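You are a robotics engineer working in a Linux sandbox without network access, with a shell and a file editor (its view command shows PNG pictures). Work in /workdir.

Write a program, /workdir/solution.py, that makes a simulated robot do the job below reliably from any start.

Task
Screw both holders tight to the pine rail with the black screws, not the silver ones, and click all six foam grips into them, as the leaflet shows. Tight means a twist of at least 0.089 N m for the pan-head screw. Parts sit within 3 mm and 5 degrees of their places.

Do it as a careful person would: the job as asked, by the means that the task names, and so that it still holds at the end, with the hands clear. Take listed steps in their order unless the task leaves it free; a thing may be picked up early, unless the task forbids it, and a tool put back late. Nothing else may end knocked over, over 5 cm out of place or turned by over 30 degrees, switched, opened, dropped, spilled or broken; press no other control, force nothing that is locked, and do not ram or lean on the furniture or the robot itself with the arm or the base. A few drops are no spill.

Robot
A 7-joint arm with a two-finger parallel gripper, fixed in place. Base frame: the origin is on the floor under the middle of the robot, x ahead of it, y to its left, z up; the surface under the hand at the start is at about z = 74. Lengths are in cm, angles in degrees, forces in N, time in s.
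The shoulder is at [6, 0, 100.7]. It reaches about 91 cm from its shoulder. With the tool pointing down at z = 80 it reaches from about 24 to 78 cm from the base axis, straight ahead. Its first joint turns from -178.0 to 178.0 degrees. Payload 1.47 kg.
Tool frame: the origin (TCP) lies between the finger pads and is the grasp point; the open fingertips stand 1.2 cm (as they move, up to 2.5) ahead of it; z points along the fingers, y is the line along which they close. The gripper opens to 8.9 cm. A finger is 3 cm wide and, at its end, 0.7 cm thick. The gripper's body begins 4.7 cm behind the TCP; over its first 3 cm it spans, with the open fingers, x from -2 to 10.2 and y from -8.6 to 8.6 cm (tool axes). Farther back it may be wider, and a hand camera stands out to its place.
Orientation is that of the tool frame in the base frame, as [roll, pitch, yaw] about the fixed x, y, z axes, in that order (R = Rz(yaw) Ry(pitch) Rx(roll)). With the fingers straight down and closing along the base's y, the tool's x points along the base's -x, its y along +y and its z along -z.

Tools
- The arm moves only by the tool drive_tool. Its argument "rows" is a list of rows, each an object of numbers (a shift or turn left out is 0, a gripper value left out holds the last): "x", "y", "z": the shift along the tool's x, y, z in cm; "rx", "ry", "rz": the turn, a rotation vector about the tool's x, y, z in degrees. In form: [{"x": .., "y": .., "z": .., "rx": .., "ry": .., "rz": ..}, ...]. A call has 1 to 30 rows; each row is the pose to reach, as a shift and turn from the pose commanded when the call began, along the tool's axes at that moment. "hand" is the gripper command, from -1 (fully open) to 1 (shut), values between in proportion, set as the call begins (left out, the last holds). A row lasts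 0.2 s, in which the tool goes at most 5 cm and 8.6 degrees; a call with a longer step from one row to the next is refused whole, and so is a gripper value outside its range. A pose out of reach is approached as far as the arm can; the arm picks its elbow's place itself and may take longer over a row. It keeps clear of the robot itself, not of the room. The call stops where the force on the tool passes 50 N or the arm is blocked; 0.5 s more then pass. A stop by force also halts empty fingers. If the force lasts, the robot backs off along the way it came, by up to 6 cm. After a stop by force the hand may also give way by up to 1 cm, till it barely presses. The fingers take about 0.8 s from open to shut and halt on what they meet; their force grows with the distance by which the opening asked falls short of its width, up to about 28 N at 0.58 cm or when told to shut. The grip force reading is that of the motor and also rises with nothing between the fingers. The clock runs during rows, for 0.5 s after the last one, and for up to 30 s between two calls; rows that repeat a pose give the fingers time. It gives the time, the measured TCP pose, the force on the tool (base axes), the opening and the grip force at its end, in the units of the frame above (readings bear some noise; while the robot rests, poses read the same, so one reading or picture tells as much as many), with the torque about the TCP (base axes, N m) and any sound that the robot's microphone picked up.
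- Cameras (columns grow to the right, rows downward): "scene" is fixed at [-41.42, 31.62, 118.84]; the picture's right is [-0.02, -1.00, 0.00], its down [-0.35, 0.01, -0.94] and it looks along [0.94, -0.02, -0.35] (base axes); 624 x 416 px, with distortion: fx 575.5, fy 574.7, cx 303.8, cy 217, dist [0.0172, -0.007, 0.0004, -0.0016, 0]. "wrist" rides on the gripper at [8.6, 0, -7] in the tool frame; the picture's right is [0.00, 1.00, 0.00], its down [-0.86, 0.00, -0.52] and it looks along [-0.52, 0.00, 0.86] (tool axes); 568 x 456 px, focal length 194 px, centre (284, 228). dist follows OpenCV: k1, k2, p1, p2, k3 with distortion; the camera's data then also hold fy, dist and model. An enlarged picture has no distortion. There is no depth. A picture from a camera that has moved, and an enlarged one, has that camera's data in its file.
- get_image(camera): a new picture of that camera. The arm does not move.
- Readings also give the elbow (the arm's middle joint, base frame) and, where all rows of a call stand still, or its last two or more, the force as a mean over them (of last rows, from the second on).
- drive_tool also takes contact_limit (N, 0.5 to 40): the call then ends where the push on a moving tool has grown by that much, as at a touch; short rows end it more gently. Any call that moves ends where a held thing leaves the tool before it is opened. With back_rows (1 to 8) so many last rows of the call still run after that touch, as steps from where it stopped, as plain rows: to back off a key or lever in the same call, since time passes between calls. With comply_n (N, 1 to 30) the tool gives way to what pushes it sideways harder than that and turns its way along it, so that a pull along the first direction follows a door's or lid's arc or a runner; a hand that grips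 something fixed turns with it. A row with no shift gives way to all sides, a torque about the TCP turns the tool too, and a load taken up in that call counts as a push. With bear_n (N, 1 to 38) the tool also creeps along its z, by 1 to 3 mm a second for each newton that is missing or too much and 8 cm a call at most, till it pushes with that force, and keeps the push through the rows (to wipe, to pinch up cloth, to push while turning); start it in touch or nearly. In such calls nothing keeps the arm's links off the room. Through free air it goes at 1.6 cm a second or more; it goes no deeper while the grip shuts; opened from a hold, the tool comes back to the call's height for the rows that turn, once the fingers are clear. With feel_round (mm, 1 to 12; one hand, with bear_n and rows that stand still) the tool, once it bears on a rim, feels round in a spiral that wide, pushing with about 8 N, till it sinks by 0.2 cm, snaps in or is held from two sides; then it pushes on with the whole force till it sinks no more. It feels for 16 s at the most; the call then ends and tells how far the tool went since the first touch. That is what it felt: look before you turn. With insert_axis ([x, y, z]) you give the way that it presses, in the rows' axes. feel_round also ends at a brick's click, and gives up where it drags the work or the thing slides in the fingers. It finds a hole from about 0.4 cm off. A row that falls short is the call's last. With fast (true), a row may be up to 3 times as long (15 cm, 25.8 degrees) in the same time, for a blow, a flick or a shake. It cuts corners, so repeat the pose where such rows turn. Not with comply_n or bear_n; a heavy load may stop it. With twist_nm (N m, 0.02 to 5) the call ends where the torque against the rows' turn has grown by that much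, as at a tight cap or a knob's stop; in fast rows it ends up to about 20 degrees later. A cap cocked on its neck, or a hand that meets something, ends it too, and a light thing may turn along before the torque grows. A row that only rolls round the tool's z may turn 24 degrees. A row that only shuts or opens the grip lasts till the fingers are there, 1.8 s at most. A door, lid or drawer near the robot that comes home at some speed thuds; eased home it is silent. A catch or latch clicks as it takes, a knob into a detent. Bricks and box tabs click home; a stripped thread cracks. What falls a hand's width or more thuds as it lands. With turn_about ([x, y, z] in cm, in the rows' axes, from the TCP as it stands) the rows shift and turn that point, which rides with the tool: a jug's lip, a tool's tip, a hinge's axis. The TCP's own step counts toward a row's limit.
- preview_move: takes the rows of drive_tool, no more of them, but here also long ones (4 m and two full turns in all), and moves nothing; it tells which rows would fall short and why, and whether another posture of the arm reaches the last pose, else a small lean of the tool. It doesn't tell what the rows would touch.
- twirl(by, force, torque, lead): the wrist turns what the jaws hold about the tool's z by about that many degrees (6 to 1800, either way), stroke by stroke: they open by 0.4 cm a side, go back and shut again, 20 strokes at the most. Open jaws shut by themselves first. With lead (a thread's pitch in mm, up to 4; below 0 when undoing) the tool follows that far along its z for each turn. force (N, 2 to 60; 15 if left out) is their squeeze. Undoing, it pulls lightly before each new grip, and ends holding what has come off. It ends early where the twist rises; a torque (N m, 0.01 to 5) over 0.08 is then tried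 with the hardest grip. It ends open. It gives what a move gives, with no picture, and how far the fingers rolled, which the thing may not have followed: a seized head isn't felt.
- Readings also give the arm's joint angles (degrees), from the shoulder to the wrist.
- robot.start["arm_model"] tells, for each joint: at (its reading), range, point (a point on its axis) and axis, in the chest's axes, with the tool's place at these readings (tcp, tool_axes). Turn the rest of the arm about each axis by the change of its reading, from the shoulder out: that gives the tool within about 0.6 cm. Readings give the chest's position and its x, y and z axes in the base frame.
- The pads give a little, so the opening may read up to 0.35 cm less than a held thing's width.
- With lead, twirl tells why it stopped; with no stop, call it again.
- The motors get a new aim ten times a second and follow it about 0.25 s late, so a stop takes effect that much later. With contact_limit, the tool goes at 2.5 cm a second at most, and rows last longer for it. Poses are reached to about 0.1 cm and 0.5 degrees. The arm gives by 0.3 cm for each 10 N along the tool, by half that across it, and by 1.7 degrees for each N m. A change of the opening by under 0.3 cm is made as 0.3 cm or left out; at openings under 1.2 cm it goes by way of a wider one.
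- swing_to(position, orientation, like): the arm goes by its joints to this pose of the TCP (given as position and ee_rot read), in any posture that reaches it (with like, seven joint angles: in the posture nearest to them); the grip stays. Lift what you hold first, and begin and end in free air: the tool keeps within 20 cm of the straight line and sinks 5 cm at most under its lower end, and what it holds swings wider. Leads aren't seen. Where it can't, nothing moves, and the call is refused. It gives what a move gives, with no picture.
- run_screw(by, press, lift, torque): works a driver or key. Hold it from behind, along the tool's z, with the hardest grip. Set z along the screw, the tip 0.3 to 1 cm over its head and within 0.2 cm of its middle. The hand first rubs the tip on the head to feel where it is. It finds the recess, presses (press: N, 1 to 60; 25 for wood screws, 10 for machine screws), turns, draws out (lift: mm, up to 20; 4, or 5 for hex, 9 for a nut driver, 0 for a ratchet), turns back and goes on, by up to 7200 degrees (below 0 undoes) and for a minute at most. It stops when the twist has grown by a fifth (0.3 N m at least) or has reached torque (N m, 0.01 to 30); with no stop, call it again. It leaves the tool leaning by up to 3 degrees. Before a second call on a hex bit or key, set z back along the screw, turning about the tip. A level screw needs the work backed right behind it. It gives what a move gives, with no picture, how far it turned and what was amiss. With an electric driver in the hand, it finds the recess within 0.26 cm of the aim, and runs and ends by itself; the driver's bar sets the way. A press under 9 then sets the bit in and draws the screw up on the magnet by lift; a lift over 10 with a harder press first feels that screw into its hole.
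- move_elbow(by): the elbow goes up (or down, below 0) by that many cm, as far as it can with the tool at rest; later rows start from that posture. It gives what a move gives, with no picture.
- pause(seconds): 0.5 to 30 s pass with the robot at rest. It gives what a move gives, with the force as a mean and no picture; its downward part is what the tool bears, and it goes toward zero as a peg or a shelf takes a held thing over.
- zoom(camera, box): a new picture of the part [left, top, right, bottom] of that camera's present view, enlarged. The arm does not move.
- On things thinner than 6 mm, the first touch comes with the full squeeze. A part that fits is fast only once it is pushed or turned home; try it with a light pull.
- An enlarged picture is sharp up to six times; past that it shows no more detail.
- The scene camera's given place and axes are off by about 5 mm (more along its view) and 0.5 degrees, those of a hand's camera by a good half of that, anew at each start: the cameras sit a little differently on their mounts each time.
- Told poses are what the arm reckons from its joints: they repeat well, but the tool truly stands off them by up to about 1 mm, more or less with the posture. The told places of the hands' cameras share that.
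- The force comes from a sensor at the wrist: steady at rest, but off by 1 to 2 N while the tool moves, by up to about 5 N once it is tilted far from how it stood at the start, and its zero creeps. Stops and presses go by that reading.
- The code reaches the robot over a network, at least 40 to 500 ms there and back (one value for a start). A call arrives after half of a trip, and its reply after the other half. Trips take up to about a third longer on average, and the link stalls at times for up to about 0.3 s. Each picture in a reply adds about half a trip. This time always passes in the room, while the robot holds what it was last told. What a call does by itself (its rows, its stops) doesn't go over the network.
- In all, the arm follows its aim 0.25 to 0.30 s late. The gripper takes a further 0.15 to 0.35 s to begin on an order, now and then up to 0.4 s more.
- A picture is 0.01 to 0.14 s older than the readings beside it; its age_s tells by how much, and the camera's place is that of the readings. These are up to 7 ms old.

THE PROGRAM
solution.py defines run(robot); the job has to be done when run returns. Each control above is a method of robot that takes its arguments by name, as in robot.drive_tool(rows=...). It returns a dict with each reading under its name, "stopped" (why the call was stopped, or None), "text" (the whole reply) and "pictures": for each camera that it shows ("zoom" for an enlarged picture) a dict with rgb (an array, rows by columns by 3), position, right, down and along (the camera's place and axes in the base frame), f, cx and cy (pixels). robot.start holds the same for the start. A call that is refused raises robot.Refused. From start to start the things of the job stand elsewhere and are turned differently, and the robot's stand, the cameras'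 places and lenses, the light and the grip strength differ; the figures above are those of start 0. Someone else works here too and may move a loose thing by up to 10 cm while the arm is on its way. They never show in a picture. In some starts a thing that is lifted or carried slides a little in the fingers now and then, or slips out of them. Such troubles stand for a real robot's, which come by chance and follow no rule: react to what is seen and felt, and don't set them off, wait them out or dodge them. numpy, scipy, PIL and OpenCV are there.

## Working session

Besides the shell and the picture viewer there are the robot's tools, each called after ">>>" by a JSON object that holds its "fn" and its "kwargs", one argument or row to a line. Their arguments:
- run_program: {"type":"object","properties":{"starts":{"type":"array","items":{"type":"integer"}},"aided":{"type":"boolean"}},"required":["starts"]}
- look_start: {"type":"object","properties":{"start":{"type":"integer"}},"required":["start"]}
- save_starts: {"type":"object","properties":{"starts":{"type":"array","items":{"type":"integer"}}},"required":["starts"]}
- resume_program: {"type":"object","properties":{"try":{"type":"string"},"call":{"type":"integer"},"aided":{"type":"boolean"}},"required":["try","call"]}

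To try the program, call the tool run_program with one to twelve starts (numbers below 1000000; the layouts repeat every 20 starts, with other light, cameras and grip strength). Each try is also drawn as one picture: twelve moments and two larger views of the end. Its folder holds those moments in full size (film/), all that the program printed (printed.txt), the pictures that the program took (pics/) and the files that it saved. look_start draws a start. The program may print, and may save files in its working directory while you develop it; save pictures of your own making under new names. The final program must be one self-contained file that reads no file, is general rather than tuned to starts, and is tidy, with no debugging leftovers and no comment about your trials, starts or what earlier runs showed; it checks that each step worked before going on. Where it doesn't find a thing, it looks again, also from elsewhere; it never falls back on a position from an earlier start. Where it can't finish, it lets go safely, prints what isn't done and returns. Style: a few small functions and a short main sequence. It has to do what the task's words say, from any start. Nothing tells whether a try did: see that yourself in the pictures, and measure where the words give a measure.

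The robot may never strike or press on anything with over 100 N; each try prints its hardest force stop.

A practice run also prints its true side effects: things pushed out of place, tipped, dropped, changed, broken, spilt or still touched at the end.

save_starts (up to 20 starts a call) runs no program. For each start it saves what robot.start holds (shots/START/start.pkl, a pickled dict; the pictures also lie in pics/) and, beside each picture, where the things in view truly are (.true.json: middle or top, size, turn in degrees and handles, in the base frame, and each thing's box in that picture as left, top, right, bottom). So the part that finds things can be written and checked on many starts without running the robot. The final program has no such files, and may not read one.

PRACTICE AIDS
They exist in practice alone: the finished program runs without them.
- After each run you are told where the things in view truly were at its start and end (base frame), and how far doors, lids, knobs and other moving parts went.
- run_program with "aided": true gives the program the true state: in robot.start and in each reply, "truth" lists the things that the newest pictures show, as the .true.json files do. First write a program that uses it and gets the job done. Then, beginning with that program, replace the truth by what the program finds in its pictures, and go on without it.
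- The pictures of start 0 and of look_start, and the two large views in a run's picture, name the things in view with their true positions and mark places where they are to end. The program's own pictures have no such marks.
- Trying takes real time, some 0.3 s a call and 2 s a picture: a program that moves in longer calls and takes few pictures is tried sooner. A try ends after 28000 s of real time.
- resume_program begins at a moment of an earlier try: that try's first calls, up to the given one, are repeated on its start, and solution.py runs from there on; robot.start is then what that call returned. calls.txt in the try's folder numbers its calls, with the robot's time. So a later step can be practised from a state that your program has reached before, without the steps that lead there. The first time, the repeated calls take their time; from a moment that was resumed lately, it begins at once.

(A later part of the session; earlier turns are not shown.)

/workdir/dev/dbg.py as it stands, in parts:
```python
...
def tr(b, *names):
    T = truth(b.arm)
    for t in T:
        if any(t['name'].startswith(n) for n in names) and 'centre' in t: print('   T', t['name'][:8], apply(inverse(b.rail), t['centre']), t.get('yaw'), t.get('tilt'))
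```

```bash
cd /workdir && cut -c1-170 runs/047_start8/log.txt | grep -v "^  ease\|^  scores" | awk '/STAGE put_driver/{p=1} p' | head -230
```

```text
STAGE put_driver_back call 576 time 933.1 cpu 23
  fit 581 foam g 2 0.78 [-0.03 -0.02 -0.02] [ 3. -0.  0.] err [-0.    0.03  0.02] tilt 90
  notch [ 0.61 -0.02  0.   -0.11]
  take foam grip -1.6 0 2.8 4.4 [ 0.  0. -1.]
  fit 584 foam g 1 0.61 [-0.   -0.02  0.03] [-0.  0.  0.] err [-0.01 -0.    0.02] tilt 90
  lowered 0.03
  fit 600 foam g 2 0.83 [0.39 0.03 0.01] [ 0. -0.  0.] err [ 0.01 -0.    0.04] tilt 90
  notch [ 0.54  0.01 -0.12  0.13]
  fit 604 foam g 1 0.74 [ 0.01 -0.05 -0.01] [ 0. -0. -0.] err [ 0.   -0.05  0.03] tilt 90
  lowered -0.04
  fit 613 holder 1 0.78 [-0.02  0.09  0.  ] [0. 0. 0.] err [ 0.05 -0.01 -0.01] tilt 0
  home 0 [-0.02 -0.02] -0.2
  entry 0 [-0.02 -0.02 -0.21] 2.52 2.8
STAGE drop_foam 0 -5.2 call 618 time 1006.9 cpu 24
  top 0.13
    624 heard: snap
  press 1 -0.21 6.52 [0.1  0.12 0.03]
  foam err [ 0.05 -0.02  0.09] tilt 0
STAGE click_foam 0 -5.2 call 626 time 1025.6 cpu 24
  fit 634 foam g 2 0.84 [-0.03 -0.08  0.09] [-1.  0. -0.] err [0.03 0.04 0.01] tilt 90
  notch [ 0.52  0.04 -0.1   0.06]
  take foam grip -1.6 0 2.8 4.4 [ 0.  0. -1.]
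  fit 637 foam g 1 0.78 [-0.   -0.04 -0.02] [0. 0. 0.] err [-0.01  0.03  0.01] tilt 90
  lowered -0.02
  fit 652 foam g 2 0.84 [ 0.65 -0.04 -0.03] [ 0. -0. -0.] err [0.02 0.02 0.01] tilt 90
  notch [ 0.55 -0.04 -0.04  0.1 ]
  fit 655 foam g 1 0.88 [ 0.   -0.03  0.01] [0. 0. 0.] err [0.01 0.05 0.01] tilt 90
  lowered -0.05
  fit 664 holder 1 0.94 [-0.03  0.02  0.  ] [0. 0. 0.] err [ 0.02  0.   -0.01] tilt 0
  home 0 [0.   0.01] -0.23
  entry 0 [ 0.    0.01 -0.23] 2.52 2.9
STAGE drop_foam 0 0.0 call 669 time 1100.5 cpu 26
  top 0.0
    675 heard: snap
  press 1 -0.19 6.75 [0.08 0.09 0.01]
  foam err [0.02 0.   0.09] tilt 0
STAGE click_foam 0 0.0 call 677 time 1119.5 cpu 26
  fit 682 foam g 2 0.81 [-0.    0.03 -0.22] [-3. -0. -0.] err [-0.03 -0.09 -0.01] tilt 90
  notch [ 0.    0.   -0.13 -0.03]
  take foam grip -1.6 0 2.8 4.4 [ 0. -0. -1.]
  fit 685 foam g 1 1.0 [-0.04  0.02 -0.02] [ 0.  0. -0.] err [-0.06 -0.1   0.03] tilt 90
  lowered 0.08
  fit 703 foam g 2 0.85 [ 0.04 -0.01  0.09] [-0.  0. -0.] err [ 0.01  0.04 -0.  ] tilt 90
  notch [-0.01  0.54  0.12 -0.09]
  fit 706 foam g 1 0.7 [ 0.   -0.03  0.  ] [ 0. -0. -0.] err [ 0.01  0.   -0.  ] tilt 90
  lowered -0.07
  fit 715 holder 1 1.0 [-0.03 -0.    0.  ] [0. 0. 0.] err [-0.01 -0.   -0.01] tilt 0
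  home 0 [0.01 0.07] -0.19
  entry 1 [ 0.02 -0.04 -0.19] 2.52 3.3
STAGE drop_foam 0 5.2 call 721 time 1196.1 cpu 27
  top 0.02
    728 heard: snap
  press 1 -0.2 7.81 [ 0.16  0.22 -0.04]
  foam err [-0.01  0.01  0.09] tilt 0
STAGE click_foam 0 5.2 call 730 time 1215.9 cpu 27
  fit 736 foam g 2 0.7 [-0.03  0.18 -0.1 ] [-6. -0. -1.] err [-0.07  0.02  0.02] tilt 90
  notch [-0.02  0.76  0.11 -0.08]
  take foam grip -1.6 0 2.8 4.4 [ 0. -0. -1.]
  fit 740 foam g 1 0.73 [ 0.01  0.01 -0.06] [ 0. -0.  0.] err [-0.04  0.08  0.01] tilt 90
  lowered 0.02
  fit 758 foam g 2 0.82 [ 0.04 -0.01  0.07] [-0. -0.  0.] err [-0.06 -0.03 -0.  ] tilt 90
  notch [ 0.47  0.01 -0.03  0.09]
  fit 761 foam g 1 0.93 [ 0.   -0.02  0.02] [ 0.  0. -0.] err [-0.07 -0.01 -0.  ] tilt 90
  lowered -0.05
  fit 770 holder 1 0.97 [-0.02  0.11  0.  ] [ 0.  0. -0.] err [-0.02  0.02 -0.01] tilt 0
  home 0 [0.02 0.03] -0.09
  entry 0 [ 0.02  0.03 -0.09] 2.48 3.3
STAGE drop_foam 1 -5.2 call 775 time 1292.6 cpu 28
  top -0.01
    783 heard: snap
  press 1 -0.2 7.18 [0.09 0.23 0.02]
  foam err [-0.02  0.01  0.09] tilt 0
STAGE click_foam 1 -5.2 call 785 time 1314.1 cpu 28
  fit 792 foam g 2 0.88 [-0.02 -0.03 -0.  ] [1. 0. 0.] err [-0.01  0.05  0.01] tilt 90
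  notch [ 0.13  0.43  0.14 -0.15]
  take foam grip -1.6 0 2.8 4.4 [ 0.  0. -1.]
  fit 795 foam g 1 0.64 [ 0.01  0.03 -0.03] [ 0.  0. -0.] err [-0.03  0.02 -0.  ] tilt 90
  lowered 0.01
  fit 814 foam g 2 0.79 [ 0.01 -0.    0.01] [0. 0. 0.] err [ 0.04  0.05 -0.02] tilt 90
  notch [ 0.66 -0.06 -0.08  0.13]
  fit 820 foam g 1 0.96 [ 0.   -0.01  0.02] [-0. -0. -0.] err [ 0.02  0.06 -0.02] tilt 90
  lowered 0.05
  fit 829 holder 1 0.97 [-0.04  0.01  0.  ] [ 0.  0. -0.] err [-0.06  0.03 -0.01] tilt 0
  home 0 [0.01 0.02] -0.23
  entry 0 [ 0.01  0.02 -0.23] 2.52 3.2
STAGE drop_foam 1 0.0 call 834 time 1403.5 cpu 29
  top 0.03
    840 heard: snap
  press 1 -0.21 6.09 [ 0.05  0.11 -0.01]
  foam err [-0.06  0.03  0.09] tilt 0
STAGE click_foam 1 0.0 call 842 time 1422.7 cpu 29
  fit 852 foam g 2 0.77 [-0.02 -0.08 -0.09] [ 1. -0. -0.] err [-0.06 -0.    0.  ] tilt 90
  notch [-0.02  0.57  0.1  -0.08]
  take foam grip -1.6 0 2.8 4.4 [ 0.  0. -1.]
  fit 855 foam g 1 0.6 [ 0.01  0.01 -0.05] [ 0. -0.  0.] err [-0.01 -0.03 -0.01] tilt 90
  lowered 0.07
  fit 874 foam g 2 0.78 [-0.   -0.05  0.06] [ 0.  0. -0.] err [-0.01  0.02  0.01] tilt 90
  notch [ 0.65 -0.06 -0.08  0.12]
  travel off 878 0.12 [ 50.  32. -56. 141. -67.  40. 150.] [ -1.  19.  -3. 140. -82.  62. 156.]
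  fit 879 foam g 1 0.97 [ 0.   -0.    0.01] [-0. -0. -0.] err [-0.03  0.03  0.  ] tilt 90
  lowered 0.07
  fit 888 holder 1 0.0 [ 0. -0.  0.] [0. 0. 0.] err [-0.06  0.03 -0.01] tilt 0
Trouble: a holder is not where it was seated.
survey 932 leafle -6,18; screwd 36,0; holder ; foam g 20,-14; screw ;
  fit 940 foam g 2 0.79 [-0.02  0.06 -0.04] [ 0. -0.  0.] err [ 0.02 -0.01  0.01] tilt 90
  notch [ 0.03  0.5   0.13 -0.11]
  fit 943 foam g 1 0.96 [ 0.01 -0.02 -0.  ] [-0. -0. -0.] err [ 0.02  0.01 -0.  ] tilt 90
  lowered 0.05
Trouble: the foam grip is not in the fingers as it should be.
survey 986 leafle -6,18; screwd 36,0; holder ; foam g ; screw ;
    999 heard: thud
    999 STOPPED stopped in row 6: the held thing left the tool; the commanded pose is now the measured one
Trouble: stopped in row 6: the held thing left the tool; the commanded pose is now the measured one.
survey 1037 leafle -6,18; screwd 36,0; holder ; foam g -2,-15; screw ;
  fit 1045 foam g 2 0.61 [-0.67 -0.01 -0.15] [-70. -68.  69.] 
  fit 1045 foam g 2 0.47 [ 0.13 -0.    0.11] [ -0. 128.   0.] 
  notch [ 0.    0.   -0.14  0.15]
  take foam grip -0.1 0 2.6 4.2 [-0.16  0.47 -0.87]
  travel off 1048 0.05 [ 53. -20. -78. 170. -10.  -8. -36.] [  37.  -10.  -41.  160.   91.    5. -114.]
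  fit 1049 foam g 1 0.46 [-0.11  0.06 -0.01] [-0. -0. -0.] 
  lowered 0.04
  travel off 1058 0.05 [  50.  -40. -110.  152.  118.   20.   -8.] [-48.  12.  -8. 156. 117.  54.  14.]
  fit 1068 foam g 2 0.83 [ 0.01  0.54 -0.19] [ 0.  0. 90.] err [-0.06  0.03  0.03] tilt 90
  notch [ 0.65  0.06 -0.14  0.05]
  take foam grip -1.6 0 2.8 4.4 [ 0. -0. -1.]
  fit 1071 foam g 1 0.83 [ 0.02 -0.   -0.03] [ 0. -0. -0.] err [-0.06 -0.    0.01] tilt 90
  lowered 0.0
  fit 1085 foam g 2 0.79 [ 0.02 -0.01 -0.03] [ 0. -0. -0.] err [-0.03  0.07  0.01] tilt 90
  notch [ 0.65 -0.05 -0.09  0.12]
  fit 1090 foam g 1 0.97 [-0.01 -0.03  0.02] [-0. -0. -0.] err [-0.05  0.09  0.01] tilt 90
  lowered 0.01
  fit 1099 holder 1 0.0 [ 0. -0.  0.] [0. 0. 0.] err [-0.06  0.03 -0.01] tilt 0
Trouble: a holder is not where it was seated.
survey 1141 leafle -6,18; screwd 36,0; holder ; foam g 20,-14; screw ;
  fit 1147 foam g 2 0.81 [-0.02 -0.09 -0.12] [-0. -0.  0.] err [-0.06  0.05  0.  ] tilt 90
  notch [ 0.04  0.48  0.11 -0.11]
  fit 1151 foam g 1 0.97 [ 0.   -0.01 -0.02] [-0. -0. -0.] err [-0.05  0.06 -0.  ] tilt 90
  lowered -0.05
  fit 1159 holder 1 0.0 [ 0. -0.  0.] [0. 0. 0.] err [-0.06  0.03 -0.01] tilt 0
Trouble: a holder is not where it was seated.
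survey 1207 leafle -6,18; screwd 36,0; holder ; foam g 16,-14; screw ;
  fit 1215 foam g 2 0.8 [-0.05 -0.09 -0.11] [ 0. -0.  0.] err [-0.05  0.04  0.03] tilt 90
  notch [ 0.02  0.49  0.12 -0.09]
  fit 1218 foam g 1 0.96 [ 0.01 -0.03 -0.  ] [0. 0. 0.] err [-0.05  0.08  0.02] tilt 90
  lowered 0.04
  fit 1227 holder 1 0.0 [ 0. -0.  0.] [0. 0. 0.] err [-0.06  0.03 -0.01] tilt 0
Trouble: a holder is not where it was seated.
Not done: drop foam 1 5.2
Not done: click foam 1 5.2
```

```bash
cd /workdir && cat dev/ov.py; python dev/ov.py runs/047_start8 3 0.7 fit0888,fit0829,fit0715,fit0943,fit1099,fit0770; ls tmp/a.png
```

```text
import sys,glob,cv2,numpy as np
# ov.py RUN cols scale pattern [index expr]
d,cols,scale,pat=sys.argv[1],int(sys.argv[2]),float(sys.argv[3]),sys.argv[4]
fs=sorted(f for p in pat.split(',') for f in glob.glob('/workdir/runs/'+d+'*/**/'+p+'*.jpg',recursive=True))
n=len(fs)
if len(sys.argv)>5: fs=eval('np.array(fs)[np.r_['+sys.argv[5]+']]')
ims=[]
for f in fs:
    i=cv2.imread(f); cv2.putText(i,f.split('/')[3].split('start')[-1]+' '+f.split('/')[-1][:-4],(3,28),0,1,(255,255,0),2); ims.append(i)
w=max(i.shape[1] for i in ims); h=max(i.shape[0] for i in ims)
M=np.zeros((h*((len(ims)+cols-1)//cols),w*cols,3),np.uint8)
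for k,i in enumerate(ims): M[k//cols*h:k//cols*h+i.shape[0],k%cols*w:k%cols*w+i.shape[1]]=i
cv2.imwrite('/workdir/tmp/a.png',cv2.resize(M,None,fx=scale,fy=scale,interpolation=cv2.INTER_AREA)); print(n,len(fs))
tmp/a.pngTraceback (most recent call last):
  File "/workdir/dev/ov.py", line 10, in <module>
    w=max(i.shape[1] for i in ims); h=max(i.shape[0] for i in ims)
ValueError: max() iterable argument is empty
```

```bash
cd /workdir && cat src/d_vision.py src/f_kinds.py
```

```text
# ---------------------------------------------------------------- pictures


class View:
    """A picture and its camera. `mount` corrects the told camera: shifts and turns in its own axes."""

    def __init__(self, picture, mount, tool, width):
        self.picture, self.tool, self.width = picture, tool, width
        told = np.array([picture['right'], picture['down'], picture['along']])
        self.eye = picture['position'] + mount[:3] @ told
        self.axes = turn(mount[3:])[:3, :3].T @ told
        self.f, self.middle = picture['f'], np.array([picture['cx'], picture['cy']]) - 0.5
        self.rgb = picture['rgb']

    def pixels(self, points):
        seen = (points - self.eye) @ self.axes.T
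        return seen[..., :2] / np.maximum(seen[..., 2:], 0.5) * self.f + self.middle

    def mask(self, shape, pose, grow=0):
        mask = np.zeros(self.rgb.shape[:2], np.uint8)
        for piece in shape:
            hull = cv2.convexHull(np.int32(self.pixels(apply(pose, piece)) * 8))
            cv2.fillConvexPoly(mask, hull, 1, shift=3)
        return cv2.dilate(mask, np.ones((2 * grow + 1,) * 2, np.uint8))

    def clear(self, things=()):
        """1 where neither the hand nor one of the things is seen."""
        masks = [self.mask(shape, pose, round(1 + self.f / 200)) for shape, pose in [(hand_shape(self.width), self.tool), *things]]
        return np.pad(1 - np.max(masks, 0)[2:-2, 2:-2], 2)

    def grey(self):
        return cv2.GaussianBlur(self.rgb.mean(2, dtype=np.float32), (0, 0), 0.8)

    def logs(self):
        return np.log(cv2.GaussianBlur(np.float32(self.rgb), (0, 0), 1.0) + 8).transpose(2, 0, 1)

    def woodiness(self):
        """High on wood, lit or shaded; low on black and grey things."""
        red, _, blue = self.logs()
        return red - 0.65 * blue

    def dullness(self):
        """Low on orange things only."""
        red, green, _ = self.logs()
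        return np.minimum(green - red, -0.3)

    def specks(self):
        """Low on small dark things."""
        size = round(0.04 * self.f) | 1
        return -cv2.morphologyEx(self.woodiness(), cv2.MORPH_BLACKHAT, np.ones((size, size)))

    def paper_edges(self):
        """Low where paper begins beyond wood."""
        red, _, blue = self.logs()
        return cv2.filter2D(red - blue, -1, np.float32([[0.25]] * 4 + [[0]] * 7 + [[-0.25]] * 4))


def sample(image, pixels):
    return cv2.remap(image, np.float32(pixels), None, cv2.INTER_LINEAR)


def grid(pose, half_x, half_y, step):
    """Points on the xy plane of a pose; rows run along y, columns along x."""
    xs, ys = (np.arange(-round(half / step), round(half / step) + 1) * step for half in (half_x, half_y))
    return apply(pose, xs[None, :, None] * X + ys[:, None, None] * Y)


def stencil(yaw, step, frames):
    """A filter of nested rectangles, each given as half its length, half its width and the weight of its mean."""
    x, y, _ = grid(turn(-yaw * Z), *[norm(frames[-1][:2])] * 2, step).transpose(2, 0, 1)
    insides = [np.clip(np.minimum(a - abs(x), b - abs(y)) / step + 0.5, 0, 1) for a, b, _ in frames]
    rings = np.diff([0 * x] + insides, axis=0)
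    return np.float32(sum(ring / ring.sum() * weight for ring, (_, _, weight) in zip(rings, frames)))


def find_jig(view):
    """The rail's frame, from the dark jig round the light rail, and how well that matches."""
    points = grid(shift([*view.eye[:2], BENCH_HEIGHT + 2]), 70, 70, 0.5)
    pixels = view.pixels(points)
    seen = sample(view.clear(), pixels)
    dark = cv2.morphologyEx(np.log(sample(view.grey(), pixels) + 8) * seen, cv2.MORPH_BLACKHAT, np.ones((11, 11)))
    dark = np.where(seen, np.minimum(dark / 0.6, 1), 0.5)
    frames = (22.5, 3.5, -1), (24.2, 4.7, 0), (26.2, 6.3, 1), (27.2, 7.5, 0), (29, 9, -0.5)
    scores = np.array([cv2.filter2D(dark, -1, stencil(yaw, 0.5, frames)) for yaw in range(180)])
    yaw, row, column = np.unravel_index(scores.argmax(), scores.shape)
    middle = points[row, column] - 2 * Z
    return level(middle, yaw if heading(yaw + 90) @ middle > 0 else yaw + 180), scores.max()


def outline(view, shape, pose, clear):
    """Visible points on a shape's outline: in the shape's frame, in pixels, and their outward normals."""
    found = []
    for piece in shape:
        corners = view.pixels(apply(pose, piece))
        ring = cv2.convexHull(np.float32(corners), returnPoints=False)[:, 0]
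        ring = np.r_[ring, ring[0]]
        sides = np.diff(corners[ring], axis=0)
        lengths = norm(sides, axis=1) + 1e-9
        places = np.interp(np.arange(1, lengths.sum() - .1, 3), np.r_[0, lengths.cumsum()], np.arange(len(ring)))
        side, part = places.astype(int), places[:, None] % 1
        normals = sides[side, ::-1] * (1, -1) / lengths[side, None]
        found.append(np.c_[piece[ring[side]] * (1 - part) + piece[ring[side + 1]] * part, normals])
    points, normals = np.hsplit(np.vstack(found + [np.zeros((1, 5))]), [3])
    pixels = view.pixels(apply(pose, points))
    keep = sample(clear & ~view.mask(shape, pose), [pixels + 2.5 * normals])[0] & sample(clear, [pixels])[0] > 0
    return points[keep], pixels[keep], normals[keep]


def slide_outline(view, pieces, pose, reach, sign):
    """The level shift, within `reach`, that lays the pieces' outlines on edges, and how well it does (up to 1).

    `sign` is 1 for pieces darker than their background, -1 for lighter ones, and 0 for either.
    """
    shifts = np.float32(grid(np.eye(4), reach, reach, 0.02))
    slopes = np.dstack(np.gradient(np.log(view.grey() + 15))[::-1]) / 0.05
    score = np.zeros(shifts.shape[:2])
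    for piece in pieces:
        points, _, normals = outline(view, [piece], pose, view.clear())
        for point, (x, y) in zip(apply(pose, points), normals):
            out, along = np.tanh(sample(slopes, view.pixels(point + shifts)) @ [[x, y], [y, -x]]).transpose(2, 0, 1)
            score += (sign * out if sign else abs(out) - abs(along)) / max(len(points), 12) / len(pieces)
    return shifts[np.unravel_index(score.argmax(), score.shape)], score.max()


def find_steps(image, pixels, normals, reach):
    """Along each normal, where the image rises most steeply, and how steeply."""
    along = np.arange(-np.ceil(reach) - 1, np.ceil(reach) + 1.1, 0.5)
    lines = pixels[:, None] + along[None, :, None] * normals[:, None]
    profile = sum(sample(image, lines + k * normals[:, None, ::-1] * (1, -1)) for k in (-1.2, 0, 1.2)) / 3
    slope, along = (profile[:, 2:] - profile[:, :-2]), along[1:-1]
    best = (slope * np.exp(-0.5 * (along / reach) ** 2))[:, 1:-1].argmax(1) + 1
    before, peak, after = (slope[np.arange(len(best)), best + k] for k in (-1, 0, 1))
    return along[best] + np.clip(0.25 * (after - before) / np.maximum(2 * peak - before - after, 1e-6), -.5, .5), peak


def fit_outline(views, shape, guess, slack, reach, tone=View.woodiness, others=()):
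    """Fit a shape, lower in `tone` than its background, to its outline in the views.

    `slack` tells how far the guess may be off (shifts and turns; z is up, y the way the fingers close), `reach`
    how far to look for the outline. Returns the pose and the share of the outline that was found there.
    """
    frame = level(origin(guess), facing(views[0].tool))

    def posed(change):
        return frame @ shift(change[:3] * slack[:3]) @ turn(change[3:] * slack[3:]) @ inverse(frame) @ guess

    def misses(change):
        pose = posed(change)
        return np.concatenate([((view.pixels(apply(pose, points)) - marks) * normals).sum(1)
                               for view, points, marks, normals in edges])

    layers = [(view, view.clear(others), tone(view), view.grey()) for view in views]
    change, share = np.zeros(6), 0.0
    for part in (1, 1, 0.5, 0.25, 0.1, 0):
        edges, spreads, count = [], [], 0
        for view, clear, toned, grey in layers:
            points, pixels, normals = outline(view, shape, posed(change), clear)
            if len(points):
                span = max(2.5, part * reach * view.f / norm(origin(guess) - view.eye))
                by_grey = part == 0 and tone is View.woodiness
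                offsets, slopes = find_steps(grey if by_grey else toned, pixels, normals, span)
                sharp = slopes > (1.2 if by_grey else 0.025)
                edges.append((view, points[sharp], (pixels + offsets[:, None] * normals)[sharp], normals[sharp]))
                spreads += [span / 3] * sharp.sum()
                count += len(points)
        if len(spreads) < 8:
            return guess, 0.0
        for _ in range(3):
            miss = misses(change)
            slopes = np.array([(misses(change + 1e-3 * step) - miss) * 1e3 for step in np.eye(6)])
            weighted = slopes / (np.square(spreads) + miss ** 2) / 8
            change = change - np.linalg.solve(weighted @ slopes.T + np.eye(6), weighted @ miss + change)
        share = (np.abs(misses(change)) < 1.5).sum() / count
    return posed(change), share


def notch_match(views, pose):
    """How well the sides of a foam grip at this pose show its notch, slit and eye (up to 1)."""
    x, z = np.meshgrid(np.arange(-1, 1.01, 0.05), np.arange(-1.85, 1.86, 0.05))
    cut = (np.hypot(x, z + 0.73) < 0.53) | ((abs(x) < np.maximum(0.6 * (z - 0.85), 0.1)) & (z > -0.73))
    matches = [0]
    for view in views:
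        eye = apply(inverse(pose), view.eye)
        if abs(eye[1]) > 0.25 * norm(eye):
            face = np.dstack([x, np.full_like(x, 1.4 * np.sign(eye[1])), z])
            tone = np.log(sample(view.grey(), view.pixels(apply(pose, face))) + 8)
            marks = np.minimum(abs(tone - np.median(tone)), 0.25)
            matches.append(np.cov(marks.ravel(), cut.ravel())[0, 1] / (marks.std() * cut.std() + 1e-3))
    return sum(matches) / len(views)


# ---------------------------------------------------------------- the things of the job

# How a thing shows from above: low in `tone` by `contrast` at all `heights`, within a stencil of `frames`.
Looks = namedtuple('Looks', 'tone contrast heights step frames turn match')
# Where the fingers may close on a thing, along which axis, how wide it is there, and how awkward that is.
Hold = namedtuple('Hold', 'point across width cost')
SQUARE = [turn(angle * Z) for angle in (0, 180, 90, 270)]


class Thing:
    """A thing, where it was last seen.

    `rests` are its poses on a level surface, in a frame under its middle, the usual one first. `loose`, `lying` and
    `gripped` tell how far its pose may be off (see fit_outline) when seen from afar, from close by and in the fingers.
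    """
    rests, middle, tone = [np.eye(4)], np.zeros(3), staticmethod(View.woodiness)
    depth, hover, squash = 1.5, 3.5, 0.0
    leans, twists, slides = (0, 15, -15, 30, -30, 42, -38, 52, 60), (0, -15, 15, -30, 30), (0, -1.1, 1.1)
    yaws, tilts = (0, 180), (25 * X, -25 * X, 25 * Y, -25 * Y)

    def __init__(self, pose):
        self.pose = pose

    def yaw(self):
        return yaw_of(axis(self.pose @ inverse(self.rests[0]), X))

    def guesses(self, floor, tilts=(0 * X,)):
        """How it may lie on a surface at this height; with `tilts`, propped up on an edge."""
        point = [*apply(self.pose, self.middle)[:2], floor]
        return [raised(level(point, self.yaw() + yaw), norm(tilt) / 60) @ turn(tilt) @ rest
                for yaw, tilt, rest in itertools.product(self.yaws, tilts, self.rests)]

    def orient(self, views):
        """Settle what the outline leaves open; False if the views do not tell."""
        return True

    def fit(self, views, guess, slack, reach, others):
        return fit_outline(views, self.shape, guess, np.array(slack), reach, self.tone, others)

    def grasps(self, floor):
        """Ways to take it where it lies and lay it down as usual: their cost, the tool's pose, the width and the opening."""
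        for hold, side in itertools.product(self.holds, (-90, 90)):
            point, across = apply(self.pose, hold.point), axis(self.pose, hold.across)
            for lean, twist, slide in itertools.product(self.leans, self.twists, self.slides):
                pose = hand_at(point, yaw_of(across) + side + twist, lean, (slide, 0, self.depth))
                lift = max(floor + 0.4 - apply(pose, [(-1.2, 0, 2.2), (1.2, 0, 2.2)])[:, 2].min(), 0)
                slant = 1 + min((self.rests[0] @ quarter @ inverse(self.pose) @ pose)[2, 2] for quarter in SQUARE)
                cost = hold.cost + abs(lean) / 20 + abs(twist) / 8 + abs(slide) / 2 + lift
                if abs(across[2]) < 0.7 and lift < 2.3 - self.depth and slant < 0.55:
                    for play in (1.6, 0.7):
                        yield cost - play, raised(pose, lift), hold.width, hold.width + play + abs(twist) / 20


class Leaflet(Thing):
    name, count, shape, rests = 'leaflet', 1, SHEET, [SHEET_LEAN]
    looks = Looks(View.paper_edges, 0.25, (0,), 0.4, ((21, 0.5, 1), (22, 0.6, 0)), 1, 0.5)


class Driver(Thing):
    name, count, shape, rests = 'screwdriver', 1, DRIVER, [shift(DRIVER_REST * Z)]
    looks = Looks(View.dullness, 0.4, (12.6, 22.4), 0.25, ((2.2, 2.2, 1), (3, 3, -0.5)), 6, 0.25)
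    middle, radius, hover, tone = 16 * Z, 9, 7, staticmethod(View.dullness)
    loose, lying, gripped = (1, 1, .01, .3, .3, 8), (.01, .01, 0, 0, 0, 0), (.02, .02, .5, .1, .1, 0)

    def guesses(self, floor, tilts=()):
        return [self.pose]

    def fit(self, views, guess, slack, reach, others):
        about = shift(self.middle)
        pose, share = fit_outline(views, [HANDLE[0] - self.middle], guess @ about, np.array(slack), reach, self.tone)
        return pose @ inverse(about), share

    def grasps(self, floor):
        for quarter, lean in itertools.product(SQUARE, (-46, -52)):
            pose = self.pose @ quarter @ hand_at(17.5 * Z, 0, lean, (0, 0, 0.7))
            yield abs(wrap(yaw_of(axis(pose, Z)) - yaw_of(origin(pose)))) / 10 - lean / 10, pose, 4.1, 6.2


class Holder(Thing):
    name, count, shape, radius = 'holder', 2, HOLDER, 12
    rests, tilts = [np.eye(4), shift((0, 1.5, 1.7)) @ turn(90 * X)], (20 * X, -20 * X, 12 * Y, -12 * Y)
    looks = Looks(View.woodiness, 0.6, (0.2,), 0.3, ((10.3, 1.6, 1), (10.6, 1.9, 0), (11.6, 2.9, -0.6)), 2, 0.4)
    loose, lying, gripped = (1, 1, .01, .1, .1, 4), (.5, .5, 0, 0, 0, 2), (.5, .01, .02, .1, .3, .3)
    set_down, seated = (.3, .3, .3, 2, 2, 1), (.15, .15, 0, 0, 0, .1)
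    holds = [Hold((x, 0, 4.6), *way) for way in ((Y, 3.4, 0), (X, 2.9, 5)) for x in (-2.6, 2.6)]
    twists, slides = (0,), (0,)

    def fit(self, views, guess, slack, reach, others):
        sunk = abs(guess[2, 3] - BENCH_HEIGHT - SEAT) < 0.25
        shape = [np.maximum(piece, (-99, -99, sunk * (RAIL_TOP - SEAT))) for piece in HOLDER]
        return fit_outline(views, shape, guess, np.array(slack), reach, self.tone, others)


class Foam(Thing):
    name, count, shape, radius = 'foam grip', 6, FOAM, 3.6
    rests, yaws = [shift(1.3 * Z) @ turn(90 * Y), shift(2.1 * Z)], (0, 45, 90, 135)
    looks = Looks(View.woodiness, 0.45, (0.3, 2.4), 0.2, ((2, 1.3, 1), (2.3, 1.6, 0), (3, 2.3, -0.7)), 6, 0.35)
    loose, lying, gripped = (1, 1, .05, .5, .5, 15), (.5, .5, .02, 0, 0, 8), (.15, .05, .3, .5, 3, .5)
    holds, squash = [Hold((0, 0, 0), *way) for way in ((Y, 2.8, 0), (X, 2.6, 0), (Z, 4.2, 1.5))], 0.45
    # The grasp from behind that leaves its foot free, with the width held and the opening.
    fitting = inverse(rests[0]) @ hand_at((0.9, 0, 0.1), 180, 62, (-1.5, 0, 2.5)), 2.8, 4.2

    def orient(self, views):
        poses = [self.pose @ quarter @ turn(half * X) for quarter in SQUARE[::2] for half in (0, 180)]
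        DEBUG('notch', np.array([notch_match(views, pose) for pose in poses]))
        self.pose = max(poses, key=lambda pose: notch_match(views, pose))
        return notch_match(views, self.pose) > 0.25


class Screw(Thing):
    name, count, shape, radius = 'screw', 4, SCREW, 2.2
    rests, tilts = [shift((0.6, 0, 0.47)) @ turn(81 * Y), shift(0.2 * Z) @ turn(180 * Y)], (-21 * Y, 31 * Y)
    looks = Looks(View.specks, 0.35, (0.35,), 0.125, ((0.9, 0.25, 1), (1.3, 0.6, 0), (1.8, 0.9, -1)), 15, 0.25)
    middle, depth, hover = -0.6 * Z, 2.13, 1.6
    loose, lying, gripped = (.5, .5, .05, .5, .5, 20), (.5, .5, .01, 0, 0, 15), (.02, .03, .25, 3, 1.5, 0)
    holds = [Hold((0, 0, 0), Y, 0.9, 0), Hold((0, 0, -1.1), Y, 0.6, 4), Hold((0, 0, -0.8), Z, 2, 3)]
    fitting = inverse(rests[0]) @ hand_at(origin(rests[0]), 180, 62, (-1.13, 0, 2.13)), 0.9, 2.4

    def orient(self, views):
        shank = axis(self.pose, Z)
        self.pose = level(origin(self.pose), yaw_of(shank)) @ turn(np.degrees(np.arccos(np.clip(shank[2], -1, 1))) * Y)
        return True


def search(views, area, kind, known):
    """What the views seem to show of this kind on an area (its pose and half sizes), with how well it matches."""
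    looks = kind.looks
    points = np.float32(grid(*area, looks.step))
    total = count = np.zeros(points.shape[:2])
    for view in views:
        shown, tone = view.clear(known), looks.tone(view)
        layers = [view.pixels(points + height * Z) for height in looks.heights]
        seen = np.min([sample(shown, pixels) for pixels in layers], 0)
        tones = np.max([sample(tone, pixels) for pixels in layers], 0)
        if seen.any():
            total = total + seen * np.clip((np.percentile(tones[seen > 0], 65) - tones) / looks.contrast, 0, 1)
            count = count + seen
    yaws, plan = range(-90, 90, looks.turn), np.float32(total / np.maximum(count, 1))
    scores = np.array([cv2.filter2D(plan, -1, stencil(yaw, looks.step, looks.frames), borderType=cv2.BORDER_CONSTANT)
                       for yaw in yaws])
    best, found = scores.max(0), []
    while best.max() > looks.match:
        row, column = np.unravel_index(best.argmax(), best.shape)
        spot = level(points[row, column], yaw_of(axis(area[0], X)) + yaws[scores[:, row, column].argmax()])
        found.append((kind(spot @ kind.rests[0]), best.max()))
        length, width, _ = looks.frames[0]
        best[(abs(apply(inverse(spot), points)[..., :2]) < (length + width + .6, 1.5 * width + .6)).all(2)] = 0
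    return found
```

```bash
cd /workdir && python dev/ov.py 047_start8 3 0.7 fit0888,fit0829,fit0715,fit0943,fit1099,fit0770
```

```text
6 6
```

View /workdir/tmp/a.png

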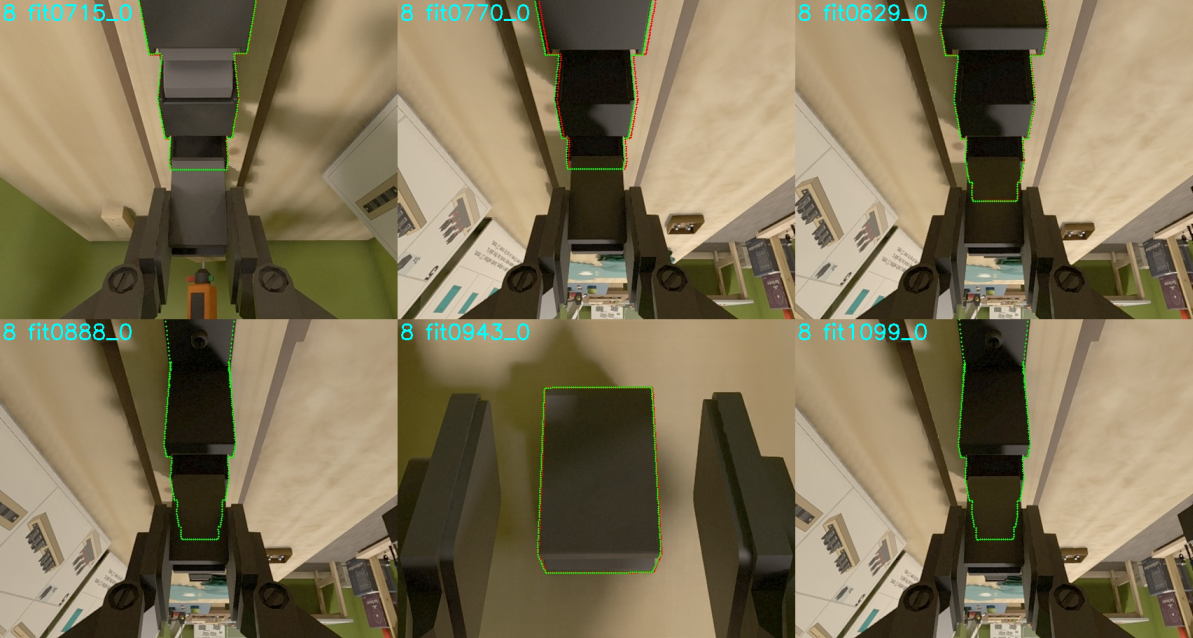

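```bash
cd /workdir && sed -n 944,952p runs/047_start8/calls.txt | cut -c1-260; cat src/c_arm.py; cat dev/lib.py
```

```text
944 1583.6 s drive_tool
945 1585.6 s drive_tool
946 1587.7 s drive_tool
947 1590.0 s drive_tool
948 1591.3 s drive_tool
949 1592.5 s drive_tool
950 1597.3 s drive_tool
951 1598.4 s drive_tool
952 1598.6 s zoom
# ---------------------------------------------------------------- the arm


class Trouble(Exception):
    """A step did not work."""


class Chain:
    """The arm's kinematics."""

    def __init__(self, start):
        model, chest = start['arm_model'], np.array(start['chest position'])
        self.zero, self.limits = np.array(model['at']), np.array(model['range']).T
        self.points, self.axes = chest + model['point'], np.array([a / norm(a) for a in model['axis']])
        self.tool = shift(chest + model['tcp']) @ turn(turn_of(np.array(model['tool_axes']).T))

    def forward(self, joints):
        """The tool's pose, and a point and the direction of each joint's axis."""
        pose, points, axes = np.eye(4), [], []
        for point, direction, angle in zip(self.points, self.axes, joints - self.zero):
            points.append(apply(pose, point))
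            axes.append(axis(pose, direction))
            pose = pose @ shift(point) @ turn(direction * angle) @ shift(-point)
        return pose @ self.tool, np.array(points), np.array(axes)

    def solve(self, goal, joints, margin=0):
        """Joint angles near the given ones that reach the goal and keep a margin from their limits, or None."""
        for _ in range(30):
            joints = np.clip(joints, self.limits[0] + margin, self.limits[1] - margin)
            pose, points, axes = self.forward(joints)
            miss = np.r_[origin(goal) - origin(pose), 25 * np.radians(turn_of(goal @ inverse(pose)))]
            if norm(miss) < 0.05:
                return joints
            slopes = np.vstack([np.cross(axes, origin(pose) - points).T, 25 * axes.T])
            step = np.degrees(slopes.T @ np.linalg.solve(slopes @ slopes.T + np.eye(6), miss))
            joints = joints + step * min(1, 25 / np.abs(step).max())
        return None

    def posture(self, goal):
        """An elbow-up posture that reaches the goal, or None."""
        bearing = yaw_of(apply(goal, -24.7 * Z) - self.points[0])
        joints = self.solve(goal, [bearing, 10, 0, 90, 0, 70, wrap(bearing - facing(goal))], 6)
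        return joints if joints is not None and abs(joints[2]) < 45 and joints[5] > 0 else None


class Arm:
    """The robot's controls, in terms of poses in the base frame."""

    def __init__(self, robot):
        self.robot, self.chain, self.mount = robot, Chain(robot.start), np.zeros(6)
        self.note(robot.start)
        self.camera = View(robot.start['pictures']['wrist'], self.mount, self.pose, self.width)

    def note(self, reply):
        self.pose = shift(reply['position'])
        self.pose[:3, :3] = Rotation.from_euler('xyz', reply['ee_rot'], degrees=True).as_matrix()
        self.width, self.squeeze, self.joints = reply['gripper_width'], reply['finger_force'], np.array(reply['joint angles'])
        self.force, self.torque = np.array(reply.get('mean force', reply['force'])), np.array(reply['wrist_torque'])
        self.heard = ''.join(line for line in reply['text'].splitlines() if line.startswith('heard'))
        return reply['stopped']

    def follow(self, poses, **options):
        """One call through these poses. Returns why it was stopped, or None."""
        moves = [inverse(self.pose) @ pose for pose in poses]
        rows = [dict(zip(('x', 'y', 'z', 'rx', 'ry', 'rz'), np.r_[origin(m), turn_of(m)].tolist())) for m in moves]
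        return self.note(self.robot.drive_tool(rows=rows, **options))

    def move(self, *goals, step=4.0, rest=0, **options):
        """Go straight from goal to goal, `step` cm a row. Returns why it was stopped, or None."""
        poses = [pose for leg in zip((self.pose, *goals), goals) for pose in between(*leg, step)] + [goals[-1]] * rest
        for first in range(0, len(poses), 30):
            stopped = self.follow(poses[first:first + 30], **options)
            if stopped or gap(self.pose, poses[first:first + 30][-1]) > 1.5:
                return stopped or 'the arm fell short'
        return None

    def swing(self, goal, joints):
        """Go by the joints to a posture, if the arm finds a way."""
        angles = Rotation.from_matrix(goal[:3, :3]).as_euler('xyz', degrees=True).tolist()
        with contextlib.suppress(self.robot.Refused):
            self.robot.swing_to(position=origin(goal).tolist(), orientation=angles, like=joints.tolist())
            self.note(self.robot.pause(seconds=0.5))

    def grip(self, width):
        self.follow([self.pose] * 5, hand=float(np.clip(1 - 2 * width / 8.87, -1, 1)))
        return self.width

    def look(self, point=None, radius=None):
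        """A wrist picture: the whole view, or enlarged to show `radius` cm round a point."""
        if point is None:
            picture = self.robot.get_image(camera='wrist')['pictures']['wrist']
        else:
            seen = apply(self.camera.tool @ inverse(self.pose), point)
            size = np.array(self.camera.rgb.shape[1::-1])
            half = size / 2 * np.clip(2.3 * radius * self.camera.f / norm(seen - self.camera.eye) / size[1], 1 / 6, 1)
            middle = np.clip(self.camera.pixels(seen), half, size - half)
            corners = np.r_[middle - half, middle + half].round().astype(int).tolist()
            picture = self.robot.zoom(camera='wrist', box=corners)['pictures']['zoom']
        return View(picture, self.mount, self.pose, self.width)


import sys, glob, pickle, time
for f in sorted(glob.glob('/workdir/src/*.py')): exec(compile(open(f).read(), f, 'exec'))
np.set_printoptions(precision=2, suppress=True, linewidth=170)
def load(f): return pickle.load(open(f,'rb'))
def oldview(f, mount=np.zeros(6)):
    d=load(f); T=np.eye(4); T[:3,:3]=d['R']; T[:3,3]=d['p']
    return View(d['pic'],np.array(mount),T,d['rep']['gripper_width'])
def mont(ims, cols, out, scale=1):
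    w=max(i.shape[1] for i in ims); h=max(i.shape[0] for i in ims)
    M=np.zeros((h*((len(ims)+cols-1)//cols),w*cols,3),np.uint8)
    for k,i in enumerate(ims):
        if i.ndim==2: i=np.dstack([i]*3)
        M[k//cols*h:k//cols*h+i.shape[0],k%cols*w:k%cols*w+i.shape[1]]=np.clip(i,0,255)
    if scale!=1: M=cv2.resize(M,None,fx=scale,fy=scale,interpolation=cv2.INTER_AREA)
    cv2.imwrite(out,M[...,::-1])
def draw(view, *items, gamma=.6):
    im=np.ascontiguousarray((255*(view.rgb/255.)**gamma).astype(np.uint8))
    for k,(shape,pose) in enumerate(items):
        _,px,n=outline(view,shape,pose,np.ones(im.shape[:2],np.uint8))
        for p in np.round(px).astype(int):
            if 0<=p[0]<im.shape[1] and 0<=p[1]<im.shape[0]: im[p[1],p[0]]=[(255,0,0),(0,255,0),(0,128,255)][k%3]
    return im
M1=np.array([-0.098, 0.058, 0.422, 0.371, -0.016, 0.299])
def view(f):
    d=load(f); v=View(d['picture'],np.zeros(6),d['tool'],d['width']); v.eye=d['eye']; v.axes=d['axes']; return v
def truths(s):
    T=list(load(f'/workdir/surv/{s}/truth.pkl').values())
    tr=[t for t in T if t['name']=='rack top rail'][0]
    R=level([*tr['centre'][:2],74],tr['yaw'])
    if axis(R,Y)@origin(R)<0: R=R@turn(180*Z)
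    return R,T
def rect(v,pose,hx,hy,s,g=1,gamma=.6):
    G=grid(pose,hx,hy,1/s); im=np.ascontiguousarray((255*(sample(v.rgb,v.pixels(G))/255.)**gamma).astype(np.uint8)[::-1]); o=im.copy(); h,w=im.shape[:2]
    for x in np.arange(-(hx//g)*g,hx,g): c=int(round(w//2+x*s)); o[:,c]=(0,255,255) if x else (255,0,0); cv2.putText(o,'%g'%x,(c+2,10),0,.35,(255,255,0))
    for y in np.arange(-(hy//g)*g,hy,g): c=min(h-1,int(round(h//2-y*s))); o[c]=(0,255,255) if y else (255,0,0); cv2.putText(o,'%g'%y,(2,c-2),0,.35,(255,255,0))
    return cv2.addWeighted(im,.6,o,.4,0)
SCORES=[]
import types
def DEBUG(*a): pass
def bench_of(file, start, viewfile=None):
    s = load(file); s = s[3] if isinstance(s, tuple) else s
    st = dict(load(f'/workdir/shots/{start % 20}/start.pkl')); st.update(s['st'])
    b = Bench(Arm(types.SimpleNamespace(start=st))); b.arm.mount = s['mount']; vars(b).update(s['d'])
    for k in ('loose', 'fitted'):
        for n, v in s[k]:
            p = globals()[n](v['pose']); vars(p).update(v); getattr(b, k).append(p)
    b.held = None if s['held'] is None else b.loose[s['held']]
    if viewfile:
        v = view(viewfile); b.arm.pose, b.arm.width = v.tool, v.width; b.arm.joints = b.arm.chain.posture(v.tool)
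    return b
```

```bash
cd /workdir && cat > dev/tr.sh <<'E'
#!/bin/bash
# tr.sh RUN [before]
grep -v "^  ease\|^  scores\|travel off" /workdir/runs/$1/log.txt | cut -c1-150 | grep -B${2:-3} -A1 "Trouble"
E
chmod +x dev/tr.sh; dev/tr.sh 047_start10 4
```

```text
  notch [-0.01  0.79  0.1  -0.06]
  fit 516 foam g 1 0.97 [ 0.01 -0.03  0.03] [-0.  0. -0.] err [-0.12  0.03 -0.01] tilt 90
  lowered -0.02
    520 STOPPED stopped in row 5: the held thing left the tool; the commanded pose is now the measured one
Trouble: the foam grip is not in the fingers as it should be.
survey 558 leafle 6,16; screwd 33,5; holder ; foam g -39,8 -35,15 -49,8 -38,-2 24,-24; screw ;
--
  notch [ 0.09  0.45  0.09 -0.08]
  fit 644 foam g 1 0.75 [-0.02  0.02  0.  ] [-0. -0.  0.] err [-0.02  0.03  0.04] tilt 90
  lowered -0.06
    648 STOPPED stopped in row 5: the held thing left the tool; the commanded pose is now the measured one
Trouble: the foam grip is not in the fingers as it should be.
    649 STOPPED stopped in row 3: the held thing left the tool; the commanded pose is now the measured one
Trouble: stopped in row 3: the held thing left the tool; the commanded pose is now the measured one.
survey 685 leafle 6,16; screwd 33,5; holder ; foam g -39,8 -8,-14 -49,8 -46,-13; screw ;
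--
  notch [ 0.66 -0.03  0.    0.02]
  fit 695 foam g 1 0.74 [-0.01  0.   -0.02] [-0. -0.  0.] err [-0.05  0.03  0.05] tilt 90
  lowered 0.04
    699 STOPPED stopped in row 5: the held thing left the tool; the commanded pose is now the measured one
Trouble: the foam grip is not in the fingers as it should be.
survey 738 leafle 6,16; screwd 33,5; holder ; foam g -39,8 -49,8 -46,-13; screw ;
survey 773 leafle 6,15; screwd 33,5; holder ; foam g -39,8 -49,8 -45,-13 -6,-25; screw ;
  fit 778 foam g 2 0.03 [0.   0.16 0.42] [-124.   -0.   -0.] err [ 8.82  9.32 -8.72] tilt 34
  fit 778 foam g 2 0.05 [-1.02 -0.01 -0.4 ] [  -0. -110.    0.] err [ 7.99  9.24 -7.7 ] tilt 34
Trouble: a foam grip is not where it was seen.
survey 816 leafle 6,16; screwd 33,5; holder ; foam g -39,8 -49,8 -46,-13; screw ;
--
  foam err [-0.06 -0.02  0.08] tilt 0
STAGE click_foam 0 5.2 call 905 time 1647.4 cpu 42
  fit 914 foam g 2 0.03 [ 0.02 -0.17  0.25] [-92.  -0.  -0.] err [ 14.2  -12.32  -0.04] tilt 90
  fit 914 foam g 2 0.09 [-1.13  0.48 -0.95] [   7. -108.   -7.] err [ 13.   -11.67   1.11] tilt 90
Trouble: a foam grip is not where it was seen.
survey 952 leafle 6,16; screwd 33,5; holder ; foam g -32,4 -46,-13 -49,8; screw ;
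--
  notch [ 0.51  0.05 -0.08  0.1 ]
  fit 985 foam g 1 0.98 [ 0.01 -0.05  0.07] [-0.  0.  0.] err [-0.08  0.05 -0.01] tilt 90
  lowered 0.01
    989 STOPPED stopped in row 5: the held thing left the tool; the commanded pose is now the measured one
Trouble: the foam grip is not in the fingers as it should be.
survey 1026 leafle 6,15; screwd 33,5; holder ; foam g -49,8 -46,-13 25,-25; screw ;
  fit 1033 foam g 2 0.0 [-0. -0.  0.] [ 0. -0.  0.] err [-9.88  6.66 -9.22] tilt 39
  fit 1033 foam g 2 0.1 [-0.36  0.03  1.11] [-88.  21.  18.] err [-9.85  5.55 -8.86] tilt 39
Trouble: a foam grip is not where it was seen.
survey 1068 leafle 6,16; screwd 33,5; holder ; foam g -49,8 -46,-13 24,-24; screw ;
  fit 1074 foam g 2 0.01 [-0.   -0.48  0.  ] [-1.  0.  0.] err [-12.38  -0.78  -9.32] tilt 40
  fit 1074 foam g 2 0.02 [-0.32  0.32  1.02] [-124.   28.    8.] err [-11.14  -1.14  -9.  ] tilt 40
Trouble: a foam grip is not where it was seen.
survey 1111 leafle 6,16; screwd 33,5; holder ; foam g -49,8 -46,-13 24,-25; screw ;
  fit 1119 foam g 2 0.0 [-0.  0. -0.] [ 0. -0. -0.] err [-12.    -0.42  -9.32] tilt 39
  fit 1119 foam g 2 0.02 [-0.98  0.16  0.55] [-51. -47.  83.] err [-11.54  -0.77  -8.34] tilt 39
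Trouble: a foam grip is not where it was seen.
survey 1156 leafle 6,16; screwd 33,5; holder ; foam g -49,8 -45,-13 24,-24; screw ;
  fit 1163 foam g 2 0.0 [-0. -0.  0.] [ 0.  0. -0.] err [-11.92   0.7   -9.32] tilt 39
  fit 1163 foam g 2 0.01 [-0.21 -0.92  0.99] [-133.   -8.   35.] err [-12.23  -0.62  -9.11] tilt 39
Trouble: a foam grip is not where it was seen.
Not done: drop foam 1 -5.2
```

```bash
cd /workdir && dev/tr.sh 047_start12 4; grep entry runs/047_start1[01]/log.txt
```

```text
  home 12 [ 0.   -0.07] 0.5
  home 13 [0.02 0.1 ] 0.67
  home 14 [-0.11  0.15] 0.65
  home 15 [ 0.13 -0.02] 0.46
Trouble: the holder does not sink into its place.
survey 198 leafle 4,18; screwd 36,0; holder -12,-14 9,-17; foam g -48,8 -41,-4 -21,-22 -28,-18 -16,10 -20,-10; screw 49,-16 36,-23 24,-10 18,-16;
--
  take screw -1.6 0 0.9 2.5 [ 0. -0. -1.]
  fit 283 screw 1 0.94 [ 0.   -0.04  0.02] [-0. -0.  0.] err [-0.01 -0.    0.04] tilt 81
  lowered -0.09
    289 STOPPED stopped in row 14: the held thing left the tool; the commanded pose is now the measured one
Trouble: stopped in row 14: the held thing left the tool; the commanded pose is now the measured one.
survey 323 leafle 2,19; screwd 36,0; holder ; foam g -21,-22 -48,8 -41,-4 -28,-18 -20,-10 -16,10; screw 36,-23 49,-16 24,-10 0,-15;
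--
  fit 510 screw 2 0.7 [-0.   -0.1  -0.01] [ 1.  0. -0.] err [-0.01  0.02  0.05] tilt 81
  fit 513 screw 1 0.84 [-0.   -0.01 -0.02] [-0.  0.  0.] err [-0.03  0.02  0.05] tilt 81
  lowered 0.03
  fit 523 screw H 0.0 [0. 0. 0.] [ 0. -0. -0.] err [ 0.02 -0.06 -0.03] tilt 1
Trouble: the screw has shifted in the fingers.
survey 569 leafle 2,19; screwd 36,0; holder ; foam g -21,-22 -48,8 -41,-4 -28,-18 -20,-10 -16,10; screw 25,-14;
  fit 575 screw 2 0.73 [-0.21 -0.11 -1.35] [177.  -0. -28.] err [-0.01  0.    0.03] tilt 81
  fit 579 screw 1 0.86 [-0.    0.   -0.02] [ 1.  0. -0.] err [ 0.01 -0.    0.03] tilt 81
  lowered 0.06
  fit 588 screw H 0.0 [-0.  0.  0.] [-0.  0.  0.] err [-0.01 -0.02 -0.  ] tilt 1
Trouble: the screw has shifted in the fingers.
survey 630 leafle 2,19; screwd 36,0; holder ; foam g -21,-22 -41,-4 -48,8 -28,-18 -20,-10 -16,10; screw 25,-14;
  fit 634 screw 2 0.79 [-0.23 -0.04 -1.31] [-177.    0.   28.] err [0.09 0.   0.06] tilt 81
  fit 638 screw 1 0.87 [-0.01 -0.06 -0.03] [ 0.  0. -0.] err [0.12 0.06 0.06] tilt 81
  lowered 0.04
Trouble: the screw is not in the fingers as it should be.
survey 678 leafle 2,19; screwd 36,0; holder ; foam g -21,-22 -48,8 -41,-4 -28,-18 -20,-10 -16,10; screw -17,5;
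  fit 687 screw 2 0.07 [-0.61  0.04 -0.04] [-1.  0.  0.] err [-10.02  -7.57  -6.97] tilt 30
  fit 687 screw 2 0.2 [-0.88 -0.25 -0.5 ] [100.   2. 149.] err [-10.21  -7.81  -5.98] tilt 30
Trouble: a screw is not where it was seen.
survey 724 leafle 2,19; screwd 36,0; holder ; foam g -21,-22 -41,-4 -48,8 -28,-18 -20,-10 -16,10; screw 30,-12;
  fit 728 screw 2 0.29 [0.04 0.14 0.16] [-5. -0.  1.] err [-3.84 11.99 -7.79] tilt 27
  fit 728 screw 2 0.36 [-0.5  -0.15 -1.01] [165.  14. -56.] err [-3.62 11.88 -7.68] tilt 27
Trouble: a screw is not where it was seen.
    735 heard: thud
    735 STOPPED stopped in row 7: the held thing left the tool; the commanded pose is now the measured one
Trouble: stopped in row 7: the held thing left the tool; the commanded pose is now the measured one.
Not done: start screw 1 9.3
runs/047_start10/log.txt:  entry 0 [ 0.04  0.02 -0.12] 2.52 2.8
runs/047_start10/log.txt:  entry 0 [ 0.02  0.   -0.17] 2.52 2.8
runs/047_start10/log.txt:  entry 1 [ 0.01 -0.01 -0.19] 2.47 3.4
runs/047_start11/log.txt:  entry 2 [ 0.01 -0.04 -0.16] 2.53 3.2
runs/047_start11/log.txt:  entry 0 [-0.01  0.02 -0.14] 2.49 4.0
runs/047_start11/log.txt:  entry 0 [ 0.01  0.02 -0.21] 2.49 2.9
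runs/047_start11/log.txt:  entry 0 [-0.03  0.   -0.2 ] 2.79 14.1
runs/047_start11/log.txt:  entry 0 [-0.    0.01 -0.19] 2.79 12.7
runs/047_start11/log.txt:  entry 0 [ 0.04  0.02 -0.21] 2.79 12.4
```

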